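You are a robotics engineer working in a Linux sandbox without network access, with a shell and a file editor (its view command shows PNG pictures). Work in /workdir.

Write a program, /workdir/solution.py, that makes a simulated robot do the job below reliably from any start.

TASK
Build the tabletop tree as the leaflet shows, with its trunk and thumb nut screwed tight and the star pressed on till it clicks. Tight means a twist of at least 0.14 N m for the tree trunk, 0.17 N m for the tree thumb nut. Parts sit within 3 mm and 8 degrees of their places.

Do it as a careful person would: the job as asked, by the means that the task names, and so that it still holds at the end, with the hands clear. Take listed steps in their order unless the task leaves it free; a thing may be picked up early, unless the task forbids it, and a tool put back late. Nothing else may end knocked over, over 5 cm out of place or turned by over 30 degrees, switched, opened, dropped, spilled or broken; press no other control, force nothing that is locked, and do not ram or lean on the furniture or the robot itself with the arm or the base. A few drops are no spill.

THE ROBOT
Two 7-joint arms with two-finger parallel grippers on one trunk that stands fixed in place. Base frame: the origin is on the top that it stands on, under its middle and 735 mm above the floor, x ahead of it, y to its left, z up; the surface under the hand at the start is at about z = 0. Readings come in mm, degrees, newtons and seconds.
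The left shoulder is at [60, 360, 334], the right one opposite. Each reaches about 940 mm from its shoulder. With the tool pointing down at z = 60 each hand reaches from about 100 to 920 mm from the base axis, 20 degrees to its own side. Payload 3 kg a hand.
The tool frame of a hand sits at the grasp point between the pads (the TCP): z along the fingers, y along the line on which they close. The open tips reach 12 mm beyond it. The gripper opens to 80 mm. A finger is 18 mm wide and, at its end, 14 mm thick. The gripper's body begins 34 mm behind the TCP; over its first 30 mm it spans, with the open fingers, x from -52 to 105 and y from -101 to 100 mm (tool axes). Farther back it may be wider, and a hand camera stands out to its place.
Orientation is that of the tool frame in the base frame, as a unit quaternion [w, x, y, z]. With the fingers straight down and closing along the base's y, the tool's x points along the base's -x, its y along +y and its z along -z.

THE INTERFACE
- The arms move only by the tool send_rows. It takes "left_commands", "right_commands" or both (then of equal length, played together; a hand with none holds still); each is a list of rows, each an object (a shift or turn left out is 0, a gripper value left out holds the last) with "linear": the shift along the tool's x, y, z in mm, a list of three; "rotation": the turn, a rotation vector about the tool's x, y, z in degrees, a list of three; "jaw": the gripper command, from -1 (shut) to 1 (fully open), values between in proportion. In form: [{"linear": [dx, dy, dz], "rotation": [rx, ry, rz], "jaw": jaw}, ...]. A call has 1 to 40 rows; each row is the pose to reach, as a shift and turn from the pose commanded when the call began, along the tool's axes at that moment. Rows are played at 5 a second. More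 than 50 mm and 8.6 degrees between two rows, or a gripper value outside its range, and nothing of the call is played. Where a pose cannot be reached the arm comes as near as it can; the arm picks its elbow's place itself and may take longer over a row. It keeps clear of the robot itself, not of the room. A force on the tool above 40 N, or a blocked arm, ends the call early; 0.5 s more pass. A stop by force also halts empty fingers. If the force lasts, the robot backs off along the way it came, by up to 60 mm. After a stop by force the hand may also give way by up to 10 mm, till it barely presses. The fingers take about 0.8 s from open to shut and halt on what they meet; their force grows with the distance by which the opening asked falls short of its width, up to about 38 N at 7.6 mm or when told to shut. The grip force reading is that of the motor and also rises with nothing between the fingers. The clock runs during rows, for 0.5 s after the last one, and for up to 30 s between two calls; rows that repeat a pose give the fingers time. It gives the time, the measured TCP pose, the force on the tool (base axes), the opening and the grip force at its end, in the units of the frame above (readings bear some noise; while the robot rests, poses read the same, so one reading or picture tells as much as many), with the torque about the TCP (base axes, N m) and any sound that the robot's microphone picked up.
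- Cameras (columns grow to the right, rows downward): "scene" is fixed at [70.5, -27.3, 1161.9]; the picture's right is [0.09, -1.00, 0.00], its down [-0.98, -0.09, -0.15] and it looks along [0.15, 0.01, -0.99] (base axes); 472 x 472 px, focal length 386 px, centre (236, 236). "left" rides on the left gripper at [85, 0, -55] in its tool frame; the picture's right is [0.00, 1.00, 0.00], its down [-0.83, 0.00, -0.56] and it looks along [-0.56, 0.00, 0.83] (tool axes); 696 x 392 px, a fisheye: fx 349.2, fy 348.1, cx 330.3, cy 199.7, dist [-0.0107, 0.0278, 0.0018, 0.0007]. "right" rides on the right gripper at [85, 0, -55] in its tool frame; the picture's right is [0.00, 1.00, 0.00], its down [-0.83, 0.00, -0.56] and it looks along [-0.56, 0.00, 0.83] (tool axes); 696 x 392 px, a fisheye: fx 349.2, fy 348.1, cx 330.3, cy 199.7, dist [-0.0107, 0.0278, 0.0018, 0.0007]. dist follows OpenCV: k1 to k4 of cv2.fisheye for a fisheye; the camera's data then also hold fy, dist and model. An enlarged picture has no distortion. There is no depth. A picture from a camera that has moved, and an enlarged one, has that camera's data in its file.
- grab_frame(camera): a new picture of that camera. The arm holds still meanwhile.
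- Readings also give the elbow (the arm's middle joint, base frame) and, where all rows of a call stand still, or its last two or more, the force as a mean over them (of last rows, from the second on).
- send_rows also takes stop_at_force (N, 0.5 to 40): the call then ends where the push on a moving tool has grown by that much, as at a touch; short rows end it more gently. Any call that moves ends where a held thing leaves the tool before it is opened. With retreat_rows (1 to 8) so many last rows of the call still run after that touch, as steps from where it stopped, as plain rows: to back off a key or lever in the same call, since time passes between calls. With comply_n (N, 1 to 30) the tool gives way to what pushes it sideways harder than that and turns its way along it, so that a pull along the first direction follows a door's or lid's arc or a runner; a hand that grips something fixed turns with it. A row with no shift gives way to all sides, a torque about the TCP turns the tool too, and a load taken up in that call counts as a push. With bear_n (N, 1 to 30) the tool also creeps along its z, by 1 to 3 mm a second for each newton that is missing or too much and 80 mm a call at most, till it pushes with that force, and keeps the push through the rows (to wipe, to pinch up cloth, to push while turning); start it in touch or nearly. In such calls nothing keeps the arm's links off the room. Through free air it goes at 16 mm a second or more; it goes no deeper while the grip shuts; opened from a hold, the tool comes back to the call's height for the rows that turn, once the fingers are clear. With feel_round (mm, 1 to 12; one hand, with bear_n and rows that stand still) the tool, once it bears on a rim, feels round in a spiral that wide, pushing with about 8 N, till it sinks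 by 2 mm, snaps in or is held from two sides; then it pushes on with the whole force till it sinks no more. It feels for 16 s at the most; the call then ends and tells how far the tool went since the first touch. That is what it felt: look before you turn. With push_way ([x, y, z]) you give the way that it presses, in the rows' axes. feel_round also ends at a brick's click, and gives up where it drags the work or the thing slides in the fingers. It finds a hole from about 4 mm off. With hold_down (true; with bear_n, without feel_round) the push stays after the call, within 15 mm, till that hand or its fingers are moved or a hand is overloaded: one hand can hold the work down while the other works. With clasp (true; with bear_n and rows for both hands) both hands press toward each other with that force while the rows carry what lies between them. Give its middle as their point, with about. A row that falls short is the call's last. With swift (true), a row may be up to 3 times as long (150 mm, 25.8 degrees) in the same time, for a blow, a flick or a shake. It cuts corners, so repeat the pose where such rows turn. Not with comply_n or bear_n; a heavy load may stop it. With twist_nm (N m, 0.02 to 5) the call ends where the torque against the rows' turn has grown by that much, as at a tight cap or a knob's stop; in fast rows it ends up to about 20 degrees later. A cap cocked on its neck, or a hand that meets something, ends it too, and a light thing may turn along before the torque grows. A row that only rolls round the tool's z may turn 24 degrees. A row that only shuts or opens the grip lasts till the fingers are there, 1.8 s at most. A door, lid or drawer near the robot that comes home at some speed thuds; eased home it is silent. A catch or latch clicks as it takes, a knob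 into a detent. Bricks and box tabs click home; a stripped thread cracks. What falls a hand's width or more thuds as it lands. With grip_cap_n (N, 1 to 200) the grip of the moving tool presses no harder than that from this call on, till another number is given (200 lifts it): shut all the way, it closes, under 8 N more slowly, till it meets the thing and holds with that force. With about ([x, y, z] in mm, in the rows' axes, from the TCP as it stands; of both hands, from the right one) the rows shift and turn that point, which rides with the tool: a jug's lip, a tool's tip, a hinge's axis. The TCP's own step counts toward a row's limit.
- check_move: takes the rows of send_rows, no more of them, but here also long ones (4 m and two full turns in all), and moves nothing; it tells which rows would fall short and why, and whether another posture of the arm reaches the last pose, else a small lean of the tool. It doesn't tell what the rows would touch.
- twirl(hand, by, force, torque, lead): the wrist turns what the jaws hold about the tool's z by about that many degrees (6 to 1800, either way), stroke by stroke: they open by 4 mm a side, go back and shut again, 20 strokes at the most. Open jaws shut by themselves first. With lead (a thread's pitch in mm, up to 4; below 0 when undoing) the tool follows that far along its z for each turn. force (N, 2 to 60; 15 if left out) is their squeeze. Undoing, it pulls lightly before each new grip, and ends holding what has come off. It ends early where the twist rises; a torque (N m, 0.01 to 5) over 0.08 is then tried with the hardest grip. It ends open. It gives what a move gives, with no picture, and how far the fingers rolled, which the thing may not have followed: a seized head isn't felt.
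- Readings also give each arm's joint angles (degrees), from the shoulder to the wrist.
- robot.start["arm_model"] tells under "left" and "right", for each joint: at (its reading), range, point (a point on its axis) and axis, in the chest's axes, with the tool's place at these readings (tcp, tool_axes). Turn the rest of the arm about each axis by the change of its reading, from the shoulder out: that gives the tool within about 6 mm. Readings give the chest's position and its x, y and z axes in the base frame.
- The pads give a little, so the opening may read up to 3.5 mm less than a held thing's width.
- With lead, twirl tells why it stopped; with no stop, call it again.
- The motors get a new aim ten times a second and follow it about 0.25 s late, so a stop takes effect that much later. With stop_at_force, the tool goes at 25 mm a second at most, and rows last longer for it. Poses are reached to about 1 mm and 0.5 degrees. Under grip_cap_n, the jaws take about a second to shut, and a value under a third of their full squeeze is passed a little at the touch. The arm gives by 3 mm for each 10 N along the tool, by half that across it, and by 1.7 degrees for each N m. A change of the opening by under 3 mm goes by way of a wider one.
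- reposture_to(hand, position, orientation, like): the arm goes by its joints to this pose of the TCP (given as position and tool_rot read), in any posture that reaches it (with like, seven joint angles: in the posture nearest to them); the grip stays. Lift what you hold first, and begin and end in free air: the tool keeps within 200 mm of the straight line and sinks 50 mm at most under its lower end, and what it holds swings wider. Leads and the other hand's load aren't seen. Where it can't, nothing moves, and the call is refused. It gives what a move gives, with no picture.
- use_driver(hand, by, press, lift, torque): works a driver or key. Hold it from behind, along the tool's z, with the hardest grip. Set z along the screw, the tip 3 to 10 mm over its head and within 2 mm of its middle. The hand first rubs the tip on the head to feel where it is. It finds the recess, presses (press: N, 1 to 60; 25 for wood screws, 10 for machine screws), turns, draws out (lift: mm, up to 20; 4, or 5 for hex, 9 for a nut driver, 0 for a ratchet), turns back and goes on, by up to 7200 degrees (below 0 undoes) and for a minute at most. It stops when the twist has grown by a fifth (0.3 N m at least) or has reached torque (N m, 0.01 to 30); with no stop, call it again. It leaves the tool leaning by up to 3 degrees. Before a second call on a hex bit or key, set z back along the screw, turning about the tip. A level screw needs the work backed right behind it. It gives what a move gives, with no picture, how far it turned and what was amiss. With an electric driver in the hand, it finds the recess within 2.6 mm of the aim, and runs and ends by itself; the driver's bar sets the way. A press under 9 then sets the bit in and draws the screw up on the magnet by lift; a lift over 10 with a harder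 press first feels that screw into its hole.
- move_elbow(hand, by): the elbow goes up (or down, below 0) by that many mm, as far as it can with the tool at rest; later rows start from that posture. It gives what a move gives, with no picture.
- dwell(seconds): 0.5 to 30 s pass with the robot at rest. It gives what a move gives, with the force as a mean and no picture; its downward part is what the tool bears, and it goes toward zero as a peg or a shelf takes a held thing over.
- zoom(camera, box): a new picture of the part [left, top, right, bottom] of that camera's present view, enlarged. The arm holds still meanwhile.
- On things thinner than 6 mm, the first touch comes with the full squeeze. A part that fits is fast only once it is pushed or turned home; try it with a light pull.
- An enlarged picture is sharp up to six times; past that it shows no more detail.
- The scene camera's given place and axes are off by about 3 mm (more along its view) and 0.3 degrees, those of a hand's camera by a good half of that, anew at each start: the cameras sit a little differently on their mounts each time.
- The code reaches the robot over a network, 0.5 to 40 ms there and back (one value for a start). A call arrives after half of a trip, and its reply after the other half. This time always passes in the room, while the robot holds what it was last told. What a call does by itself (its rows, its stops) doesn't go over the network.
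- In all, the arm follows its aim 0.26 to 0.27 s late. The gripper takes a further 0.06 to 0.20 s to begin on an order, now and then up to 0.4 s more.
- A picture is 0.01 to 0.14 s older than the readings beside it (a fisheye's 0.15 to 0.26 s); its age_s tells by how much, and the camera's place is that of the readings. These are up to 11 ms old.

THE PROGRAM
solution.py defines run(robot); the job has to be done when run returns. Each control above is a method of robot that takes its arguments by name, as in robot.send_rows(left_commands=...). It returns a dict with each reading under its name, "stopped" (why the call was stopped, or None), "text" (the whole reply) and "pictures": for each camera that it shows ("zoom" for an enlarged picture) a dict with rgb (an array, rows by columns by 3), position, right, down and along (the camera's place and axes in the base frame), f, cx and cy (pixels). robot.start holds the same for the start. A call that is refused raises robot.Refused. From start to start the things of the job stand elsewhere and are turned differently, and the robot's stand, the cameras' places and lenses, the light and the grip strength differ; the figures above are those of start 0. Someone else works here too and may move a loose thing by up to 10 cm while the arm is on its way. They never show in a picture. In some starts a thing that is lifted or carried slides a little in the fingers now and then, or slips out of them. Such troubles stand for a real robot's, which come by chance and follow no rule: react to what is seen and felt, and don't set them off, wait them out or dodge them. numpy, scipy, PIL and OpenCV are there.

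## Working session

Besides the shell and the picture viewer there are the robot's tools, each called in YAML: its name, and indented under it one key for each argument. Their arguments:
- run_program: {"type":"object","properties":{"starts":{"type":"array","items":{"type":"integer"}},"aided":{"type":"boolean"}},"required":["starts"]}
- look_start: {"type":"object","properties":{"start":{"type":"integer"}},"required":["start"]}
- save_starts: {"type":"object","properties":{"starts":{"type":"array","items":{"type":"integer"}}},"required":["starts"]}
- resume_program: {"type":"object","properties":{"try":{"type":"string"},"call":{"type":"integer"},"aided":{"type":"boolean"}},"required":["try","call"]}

Start 0 reads:
t: 0.0
left_position: [612.9, 219.7, 329.4]
left_tool_rot: [0.0, 0.0, 1.0, 0.0]
left_wrist_force: [1.8, -0.2, -0.5]
left_ft_torque: [-0.02, 0.03, 0.01]
left_finger_gap: 80.0
left_finger_force: 0.1
left_joint angles: [9.0, 4.0, 5.3, 113.9, -0.4, 62.1, 14.5]
left_elbow: [164.0, 336.4, 642.7]
right_position: [460.0, -291.2, 345.7]
right_tool_rot: [0.0, 0.0, 1.0, 0.0]
right_wrist_force: [0.1, 0.0, 0.0]
right_ft_torque: [0.0, 0.02, 0.01]
right_finger_gap: 80.2
right_finger_force: 0.2
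right_joint angles: [4.8, -25.6, 4.5, 142.7, 2.2, 62.8, 7.9]
right_elbow: [-1.1, -360.6, 656.2]
chest position: [-0.1, 0.0, 333.9]
chest axes: [[1.0, 0.0, 0.0], [0.0, 1.0, 0.0], [0.0, 0.0, 1.0]]
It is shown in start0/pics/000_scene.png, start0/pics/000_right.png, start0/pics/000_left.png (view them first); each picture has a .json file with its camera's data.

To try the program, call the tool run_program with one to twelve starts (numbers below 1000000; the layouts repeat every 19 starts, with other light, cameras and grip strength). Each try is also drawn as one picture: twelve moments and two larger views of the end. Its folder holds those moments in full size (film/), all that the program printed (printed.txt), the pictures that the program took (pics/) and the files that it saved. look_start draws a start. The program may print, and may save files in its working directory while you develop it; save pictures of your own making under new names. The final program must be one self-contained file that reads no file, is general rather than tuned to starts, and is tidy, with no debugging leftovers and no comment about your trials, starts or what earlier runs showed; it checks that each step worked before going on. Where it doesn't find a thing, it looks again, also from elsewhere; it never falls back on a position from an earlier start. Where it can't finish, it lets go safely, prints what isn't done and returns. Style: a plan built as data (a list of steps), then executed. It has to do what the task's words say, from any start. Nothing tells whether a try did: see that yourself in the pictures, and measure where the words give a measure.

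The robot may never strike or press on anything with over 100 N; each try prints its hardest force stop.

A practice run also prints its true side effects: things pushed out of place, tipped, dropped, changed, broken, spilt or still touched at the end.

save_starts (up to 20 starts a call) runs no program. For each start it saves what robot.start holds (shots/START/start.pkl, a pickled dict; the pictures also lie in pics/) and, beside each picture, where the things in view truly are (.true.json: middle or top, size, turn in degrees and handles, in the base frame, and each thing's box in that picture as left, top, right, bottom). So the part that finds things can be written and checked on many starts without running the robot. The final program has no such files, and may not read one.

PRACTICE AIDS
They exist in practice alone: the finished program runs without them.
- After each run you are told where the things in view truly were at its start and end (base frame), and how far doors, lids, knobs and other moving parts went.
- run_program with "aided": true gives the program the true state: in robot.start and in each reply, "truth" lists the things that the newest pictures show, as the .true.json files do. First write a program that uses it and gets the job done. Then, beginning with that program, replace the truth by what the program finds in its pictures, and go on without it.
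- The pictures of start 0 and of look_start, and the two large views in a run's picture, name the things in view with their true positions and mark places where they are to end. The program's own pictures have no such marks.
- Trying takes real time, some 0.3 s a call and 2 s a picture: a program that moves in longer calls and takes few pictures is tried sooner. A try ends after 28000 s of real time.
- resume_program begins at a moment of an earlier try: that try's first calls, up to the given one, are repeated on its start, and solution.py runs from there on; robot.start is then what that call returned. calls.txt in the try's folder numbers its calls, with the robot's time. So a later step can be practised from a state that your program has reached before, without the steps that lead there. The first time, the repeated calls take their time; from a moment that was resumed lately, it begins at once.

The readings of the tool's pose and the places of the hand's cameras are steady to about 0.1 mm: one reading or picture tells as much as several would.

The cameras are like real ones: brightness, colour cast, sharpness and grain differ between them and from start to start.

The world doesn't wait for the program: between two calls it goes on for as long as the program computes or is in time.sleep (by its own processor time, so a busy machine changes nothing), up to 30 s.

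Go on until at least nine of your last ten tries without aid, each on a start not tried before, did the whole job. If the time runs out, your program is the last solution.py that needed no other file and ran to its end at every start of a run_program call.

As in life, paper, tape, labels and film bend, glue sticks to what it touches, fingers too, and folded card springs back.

```bash
cd /workdir; ls -laR . | head -50; cat start0/pics/*.json; nproc; python3 -V
```

```text
.:
total 16
drwxr-xr-x  4 agent agent 4096 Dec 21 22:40 .
drwxr-xr-x 22 root  root  4096 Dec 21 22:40 ..
drwxr-xr-x  2 agent agent 4096 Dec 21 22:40 pics
drwxr-xr-x  3 agent agent 4096 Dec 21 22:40 start0

./pics:
total 8
drwxr-xr-x 2 agent agent 4096 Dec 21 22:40 .
drwxr-xr-x 4 agent agent 4096 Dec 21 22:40 ..

./start0:
total 12
drwxr-xr-x 3 agent agent 4096 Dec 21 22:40 .
drwxr-xr-x 4 agent agent 4096 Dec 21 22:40 ..
drwxr-xr-x 2 agent agent 4096 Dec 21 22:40 pics

./start0/pics:
total 972
drwxr-xr-x 2 agent agent   4096 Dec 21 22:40 .
drwxr-xr-x 3 agent agent   4096 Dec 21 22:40 ..
-rw-r--r-- 1 agent agent    268 Jan  1  1970 000_left.json
-rw-r--r-- 1 agent agent 303631 Jan  1  1970 000_left.png
-rw-r--r-- 1 agent agent    267 Jan  1  1970 000_right.json
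-rw-r--r-- 1 agent agent 353756 Jan  1  1970 000_right.png
-rw-r--r-- 1 agent agent    194 Jan  1  1970 000_scene.json
-rw-r--r-- 1 agent agent 307743 Jan  1  1970 000_scene.png
{"position": [528.1, 219.6, 384.8], "right": [0.0004, 1.0, 0.0007], "down": [0.8258, -0.0008, 0.5639], "along": [0.5639, 0.0003, -0.8258], "f": 349.2, "cx": 330.3, "cy": 199.7, "fy": 348.1, "dist": [-0.0107, 0.0278, 0.0018, 0.0007], "model": "fisheye", "age_s": 0.176}{"position": [374.3, -291.3, 400.3], "right": [0.0004, 1.0, 0.0005], "down": [0.8258, -0.0006, 0.564], "along": [0.564, 0.0003, -0.8258], "f": 349.2, "cx": 330.3, "cy": 199.7, "fy": 348.1, "dist": [-0.0107, 0.0278, 0.0018, 0.0007], "model": "fisheye", "age_s": 0.181}{"position": [70.5, -27.3, 1161.9], "right": [0.0865, -0.9963, 0.0], "down": [-0.985, -0.0855, -0.1496], "along": [0.1491, 0.0129, -0.9887], "f": 385.9, "cx": 236.0, "cy": 236.0, "age_s": 0.048}2
Python 3.13.15
```

View /workdir/start0/pics/000_scene.png

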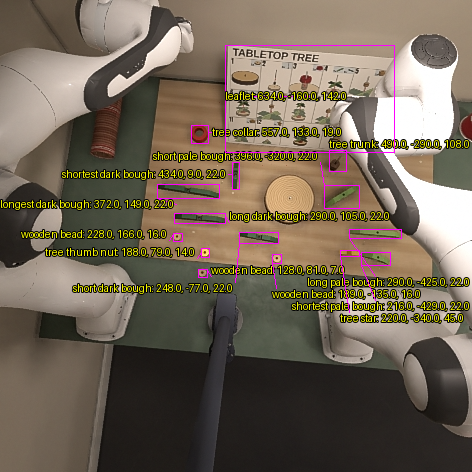

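View /workdir/start0/pics/000_right.png

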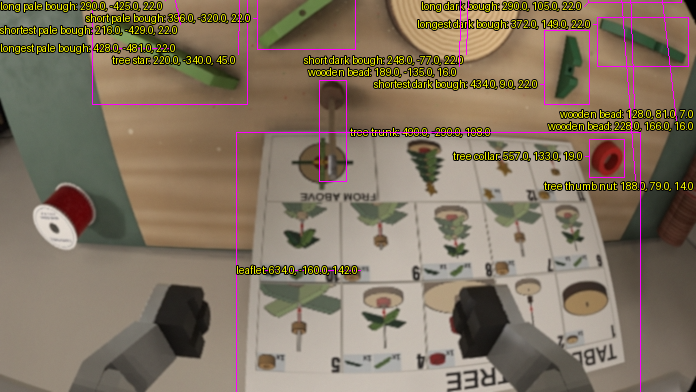

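View /workdir/start0/pics/000_left.png

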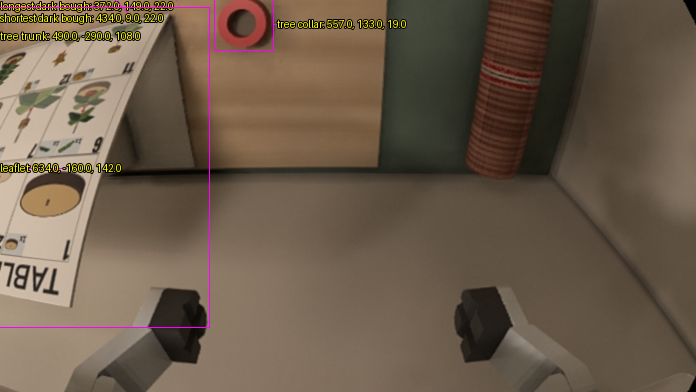

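save_starts:
  starts: [0,1,2,3,4,5,6,7,8,9,10,11,12,13,14,15,16,17,18]

```text
shots/0: start.pkl, pics/000_scene.true.json, pics/000_right.true.json, pics/000_left.true.json
shots/1: start.pkl, pics/000_scene.true.json, pics/000_right.true.json, pics/000_left.true.json
shots/2: start.pkl, pics/000_scene.true.json, pics/000_right.true.json, pics/000_left.true.json
shots/3: start.pkl, pics/000_scene.true.json, pics/000_right.true.json, pics/000_left.true.json
shots/4: start.pkl, pics/000_scene.true.json, pics/000_right.true.json, pics/000_left.true.json
shots/5: start.pkl, pics/000_scene.true.json, pics/000_right.true.json, pics/000_left.true.json
shots/6: start.pkl, pics/000_scene.true.json, pics/000_right.true.json, pics/000_left.true.json
shots/7: start.pkl, pics/000_scene.true.json, pics/000_right.true.json, pics/000_left.true.json
shots/8: start.pkl, pics/000_scene.true.json, pics/000_right.true.json, pics/000_left.true.json
shots/9: start.pkl, pics/000_scene.true.json, pics/000_right.true.json, pics/000_left.true.json
shots/10: start.pkl, pics/000_scene.true.json, pics/000_right.true.json, pics/000_left.true.json
shots/11: start.pkl, pics/000_scene.true.json, pics/000_right.true.json, pics/000_left.true.json
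shots/12: start.pkl, pics/000_scene.true.json, pics/000_right.true.json, pics/000_left.true.json
shots/13: start.pkl, pics/000_scene.true.json, pics/000_right.true.json, pics/000_left.true.json
shots/14: start.pkl, pics/000_scene.true.json, pics/000_right.true.json, pics/000_left.true.json
shots/15: start.pkl, pics/000_scene.true.json, pics/000_right.true.json, pics/000_left.true.json
shots/16: start.pkl, pics/000_scene.true.json, pics/000_right.true.json, pics/000_left.true.json
shots/17: start.pkl, pics/000_scene.true.json, pics/000_right.true.json, pics/000_left.true.json
shots/18: start.pkl, pics/000_scene.true.json, pics/000_right.true.json, pics/000_left.true.json
```

look_start:
  start: 1

```text
t: 0.0
left_position: [558.1, -43.7, 306.8]
left_tool_rot: [0.0, 0.0, 1.0, 0.0]
left_wrist_force: [0.3, 0.6, 0.4]
left_ft_torque: [0.0, 0.0, -0.01]
left_finger_gap: 80.0
left_finger_force: 0.1
left_joint angles: [32.5, 17.4, 7.3, 99.2, -2.4, 63.5, 40.6]
left_elbow: [199.0, 258.4, 613.2]
right_position: [399.5, -457.5, 287.7]
right_tool_rot: [0.0, 0.0, 1.0, 0.0]
right_wrist_force: [0.2, -0.3, -0.3]
right_ft_torque: [-0.02, 0.01, 0.02]
right_finger_gap: 80.2
right_finger_force: 0.1
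right_joint angles: [-17.3, -32.0, 1.3, 156.7, 0.8, 55.3, -16.7]
right_elbow: [-34.3, -330.5, 645.7]
chest position: [-0.0, -0.1, 333.9]
chest axes: [[1.0, 0.0, 0.0], [0.0, 1.0, 0.0], [0.0, 0.0, 1.0]]
pictures: runs/002_start1/pics/000_scene.png, runs/002_start1/pics/000_right.png, runs/002_start1/pics/000_left.png
```

```bash
cd /workdir; cat shots/0/pics/000_scene.true.json; echo; python3 -c "
import pickle
d=pickle.load(open('shots/0/start.pkl','rb'))
for k,v in d.items():
    if k=='pictures':
        for c,p in v.items(): print(c,{a:(b if a!='rgb' else b.shape) for a,b in p.items()})
    else: print(k,repr(v))
"; ls shots/0/pics
```

```text
{"time_s": 0.0, "things": [{"name": "tree collar", "centre": [557.0, 133.0, 19.0], "size": [52.0, 52.0, 20.0], "yaw": -65.0, "tilt": 0, "foot_top_z": [9.0, 29.0], "box": [191, 125, 208, 143]}, {"name": "longest dark bough", "centre": [372.0, 149.0, 22.0], "size": [190.0, 14.0, 26.0], "yaw": 86.0, "tilt": 0, "foot_top_z": [9.0, 35.0], "box": [157, 184, 219, 198]}, {"name": "longest pale bough", "centre": [428.0, -481.0, 22.0], "size": [190.0, 14.0, 26.0], "yaw": -122.0, "tilt": 0, "foot_top_z": [9.0, 35.0]}, {"name": "wooden bead", "centre": [128.0, 81.0, 7.0], "size": [24.0, 23.0, 14.0], "yaw": -86.0, "tilt": 0, "foot_top_z": [0.0, 14.0], "box": [198, 269, 207, 277]}, {"name": "long dark bough", "centre": [290.0, 105.0, 22.0], "size": [155.0, 14.0, 26.0], "yaw": -90.0, "tilt": 0, "foot_top_z": [9.0, 35.0], "box": [174, 213, 225, 223]}, {"name": "long pale bough", "centre": [290.0, -425.0, 22.0], "size": [155.0, 14.0, 26.0], "yaw": -90.0, "tilt": 0, "foot_top_z": [9.0, 35.0], "box": [349, 229, 401, 238]}, {"name": "wooden bead", "centre": [228.0, 166.0, 16.0], "size": [24.0, 23.0, 14.0], "yaw": -114.0, "tilt": 0, "foot_top_z": [9.0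, 23.0], "box": [173, 233, 182, 241]}, {"name": "short dark bough", "centre": [248.0, -77.0, 22.0], "size": [120.0, 14.0, 26.0], "yaw": 85.0, "tilt": 0, "foot_top_z": [9.0, 35.0], "box": [239, 232, 278, 243]}, {"name": "short pale bough", "centre": [396.0, -320.0, 22.0], "size": [120.0, 14.0, 26.0], "yaw": -54.0, "tilt": 0, "foot_top_z": [9.0, 35.0], "box": [324, 185, 359, 208]}, {"name": "wooden bead", "centre": [189.0, -135.0, 16.0], "size": [24.0, 23.0, 14.0], "yaw": 143.0, "tilt": 0, "foot_top_z": [9.0, 23.0], "box": [272, 254, 281, 263]}, {"name": "shortest dark bough", "centre": [434.0, 9.0, 22.0], "size": [85.0, 14.0, 26.0], "yaw": -179.0, "tilt": 0, "foot_top_z": [9.0, 35.0], "box": [232, 162, 239, 189]}, {"name": "shortest pale bough", "centre": [216.0, -429.0, 22.0], "size": [85.0, 14.0, 26.0], "yaw": 77.0, "tilt": 0, "foot_top_z": [9.0, 35.0], "box": [361, 252, 390, 265]}, {"name": "tree trunk", "centre": [490.0, -290.0, 108.0], "size": [28.0, 28.0, 197.0], "yaw": -90.0, "tilt": 0, "foot_top_z": [9.0, 206.0], "box": [329, 150, 346, 171]}, {"name": "tree thumb nut", "centre": [188.0, 79.0, 14.0], "size": [25.0, 24.0, 10.0], "yaw": 27.0, "tilt": 0, "foot_top_z": [9.0, 19.0], "box": [201, 248, 209, 257]}, {"name": "tree star", "centre": [220.0, -340.0, 45.0], "size": [57.0, 12.0, 56.0], "yaw": -90.0, "tilt": 0, "foot_top_z": [17.0, 73.0], "box": [340, 250, 359, 256]}, {"name": "leaflet", "centre": [634.0, -160.0, 142.0], "size": [420.0, 193.0, 265.0], "yaw": -90.0, "tilt": 0, "foot_top_z": [9.0, 274.0], "box": [225, 45, 394, 152]}]}
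stopped None
text 't: 0.0\nleft_position: [612.9, 219.7, 329.4]\nleft_tool_rot: [0.0, 0.0, 1.0, 0.0]\nleft_wrist_force: [1.8, -0.2, -0.5]\nleft_ft_torque: [-0.02, 0.03, 0.01]\nleft_finger_gap: 80.0\nleft_finger_force: 0.1\nleft_joint angles: [9.0, 4.0, 5.3, 113.9, -0.4, 62.1, 14.5]\nleft_elbow: [164.0, 336.4, 642.7]\nright_position: [460.0, -291.2, 345.7]\nright_tool_rot: [0.0, 0.0, 1.0, 0.0]\nright_wrist_force: [0.1, 0.0, 0.0]\nright_ft_torque: [0.0, 0.02, 0.01]\nright_finger_gap: 80.2\nright_finger_force: 0.2\nright_joint angles: [4.8, -25.6, 4.5, 142.7, 2.2, 62.8, 7.9]\nright_elbow: [-1.1, -360.6, 656.2]\nchest position: [-0.1, 0.0, 333.9]\nchest axes: [[1.0, 0.0, 0.0], [0.0, 1.0, 0.0], [0.0, 0.0, 1.0]]'
t 0.0
left_position [612.9, 219.7, 329.4]
left_tool_rot [0.0, 0.0, 1.0, 0.0]
left_wrist_force [1.8, -0.2, -0.5]
left_ft_torque [-0.02, 0.03, 0.01]
left_finger_gap 80.0
left_finger_force 0.1
left_joint angles [9.0, 4.0, 5.3, 113.9, -0.4, 62.1, 14.5]
left_elbow [164.0, 336.4, 642.7]
right_position [460.0, -291.2, 345.7]
right_tool_rot [0.0, 0.0, 1.0, 0.0]
right_wrist_force [0.1, 0.0, 0.0]
right_ft_torque [0.0, 0.02, 0.01]
right_finger_gap 80.2
right_finger_force 0.2
right_joint angles [4.8, -25.6, 4.5, 142.7, 2.2, 62.8, 7.9]
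right_elbow [-1.1, -360.6, 656.2]
chest position [-0.1, 0.0, 333.9]
chest axes [[1.0, 0.0, 0.0], [0.0, 1.0, 0.0], [0.0, 0.0, 1.0]]
scene {'position': array([  70.5,  -27.3, 1161.9]), 'right': array([ 0.0865, -0.9963,  0.    ]), 'down': array([-0.985 , -0.0855, -0.1496]), 'along': array([ 0.1491,  0.0129, -0.9887]), 'f': 385.9, 'cx': 236.0, 'cy': 236.0, 'age_s': 0.048, 'rgb': (472, 472, 3)}
right {'position': array([ 374.3, -291.3,  400.3]), 'right': array([4.e-04, 1.e+00, 5.e-04]), 'down': array([ 8.258e-01, -6.000e-04,  5.640e-01]), 'along': array([ 5.640e-01,  3.000e-04, -8.258e-01]), 'f': 349.2, 'cx': 330.3, 'cy': 199.7, 'fy': 348.1, 'dist': array([-0.0107,  0.0278,  0.0018,  0.0007]), 'model': 'fisheye', 'age_s': 0.181, 'rgb': (392, 696, 3)}
left {'position': array([528.1, 219.6, 384.8]), 'right': array([4.e-04, 1.e+00, 7.e-04]), 'down': array([ 8.258e-01, -8.000e-04,  5.639e-01]), 'along': array([ 5.639e-01,  3.000e-04, -8.258e-01]), 'f': 349.2, 'cx': 330.3, 'cy': 199.7, 'fy': 348.1, 'dist': array([-0.0107,  0.0278,  0.0018,  0.0007]), 'model': 'fisheye', 'age_s': 0.176, 'rgb': (392, 696, 3)}
arm_model {'left': {'at': [9.03, 4.05, 5.33, 113.9, -0.42, 62.08, 14.54], 'range': [[-164.0, 164.0], [-99.0, 99.0], [-164.0, 164.0], [6.0, 174.0], [-164.0, 164.0], [-33.0, 179.0], [-209.0, 119.0]], 'point': [[60.0, 360.0, 0.0], [60.0, 360.0, 0.0], [82.0, 356.5, 315.2], [161.7, 336.1, 309.5], [527.7, 241.8, 202.5], [527.7, 241.8, 202.5], [612.9, 219.7, 95.5]], 'axis': [[0.0, 0.0, -1.0], [0.1569, 0.9876, 0.0], [-0.0697, 0.0111, -0.9975], [0.2477, 0.9688, -0.0065], [-0.8553, 0.2218, 0.4683], [0.2511, 0.968, 0.0], [0.0, 0.0, 1.0]], 'slides': [False, False, False, False, False, False, False], 'tcp': [612.9, 219.7, -4.5], 'tool_axes': [[-1.0, 0.0, 0.0], [0.0, 1.0, 0.0], [0.0, 0.0, -1.0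]]}, 'right': {'at': [4.83, -25.56, 4.53, 142.65, 2.2, 62.84, 7.92], 'range': [[-164.0, 164.0], [-99.0, 99.0], [-164.0, 164.0], [6.0, 174.0], [-164.0, 164.0], [-33.0, 179.0], [-209.0, 119.0]], 'point': [[60.0, -360.0, 0.0], [60.0, -360.0, 0.0], [-75.8, -371.5, 285.1], [-2.5, -358.7, 320.6], [372.8, -303.3, 218.7], [372.8, -303.3, 218.7], [460.0, -291.2, 111.7]], 'axis': [[0.0, 0.0, 1.0], [-0.0842, 0.9964, 0.0], [-0.4299, -0.0363, 0.9022], [-0.155, 0.9873, -0.0341], [0.8813, 0.1226, -0.4564], [-0.1378, 0.9905, 0.0], [0.0001, 0.0, -1.0]], 'slides': [False, False, False, False, False, False, False], 'tcp': [460.0, -291.2, 11.7], 'tool_axes': [[-1.0, 0.0001, -0.0001], [0.0001, 1.0, 0.0], [0.0001, 0.0, -1.0]]}}
000_left.json
000_left.png
000_left.true.json
000_right.json
000_right.png
000_right.true.json
000_scene.json
000_scene.png
000_scene.true.json
```

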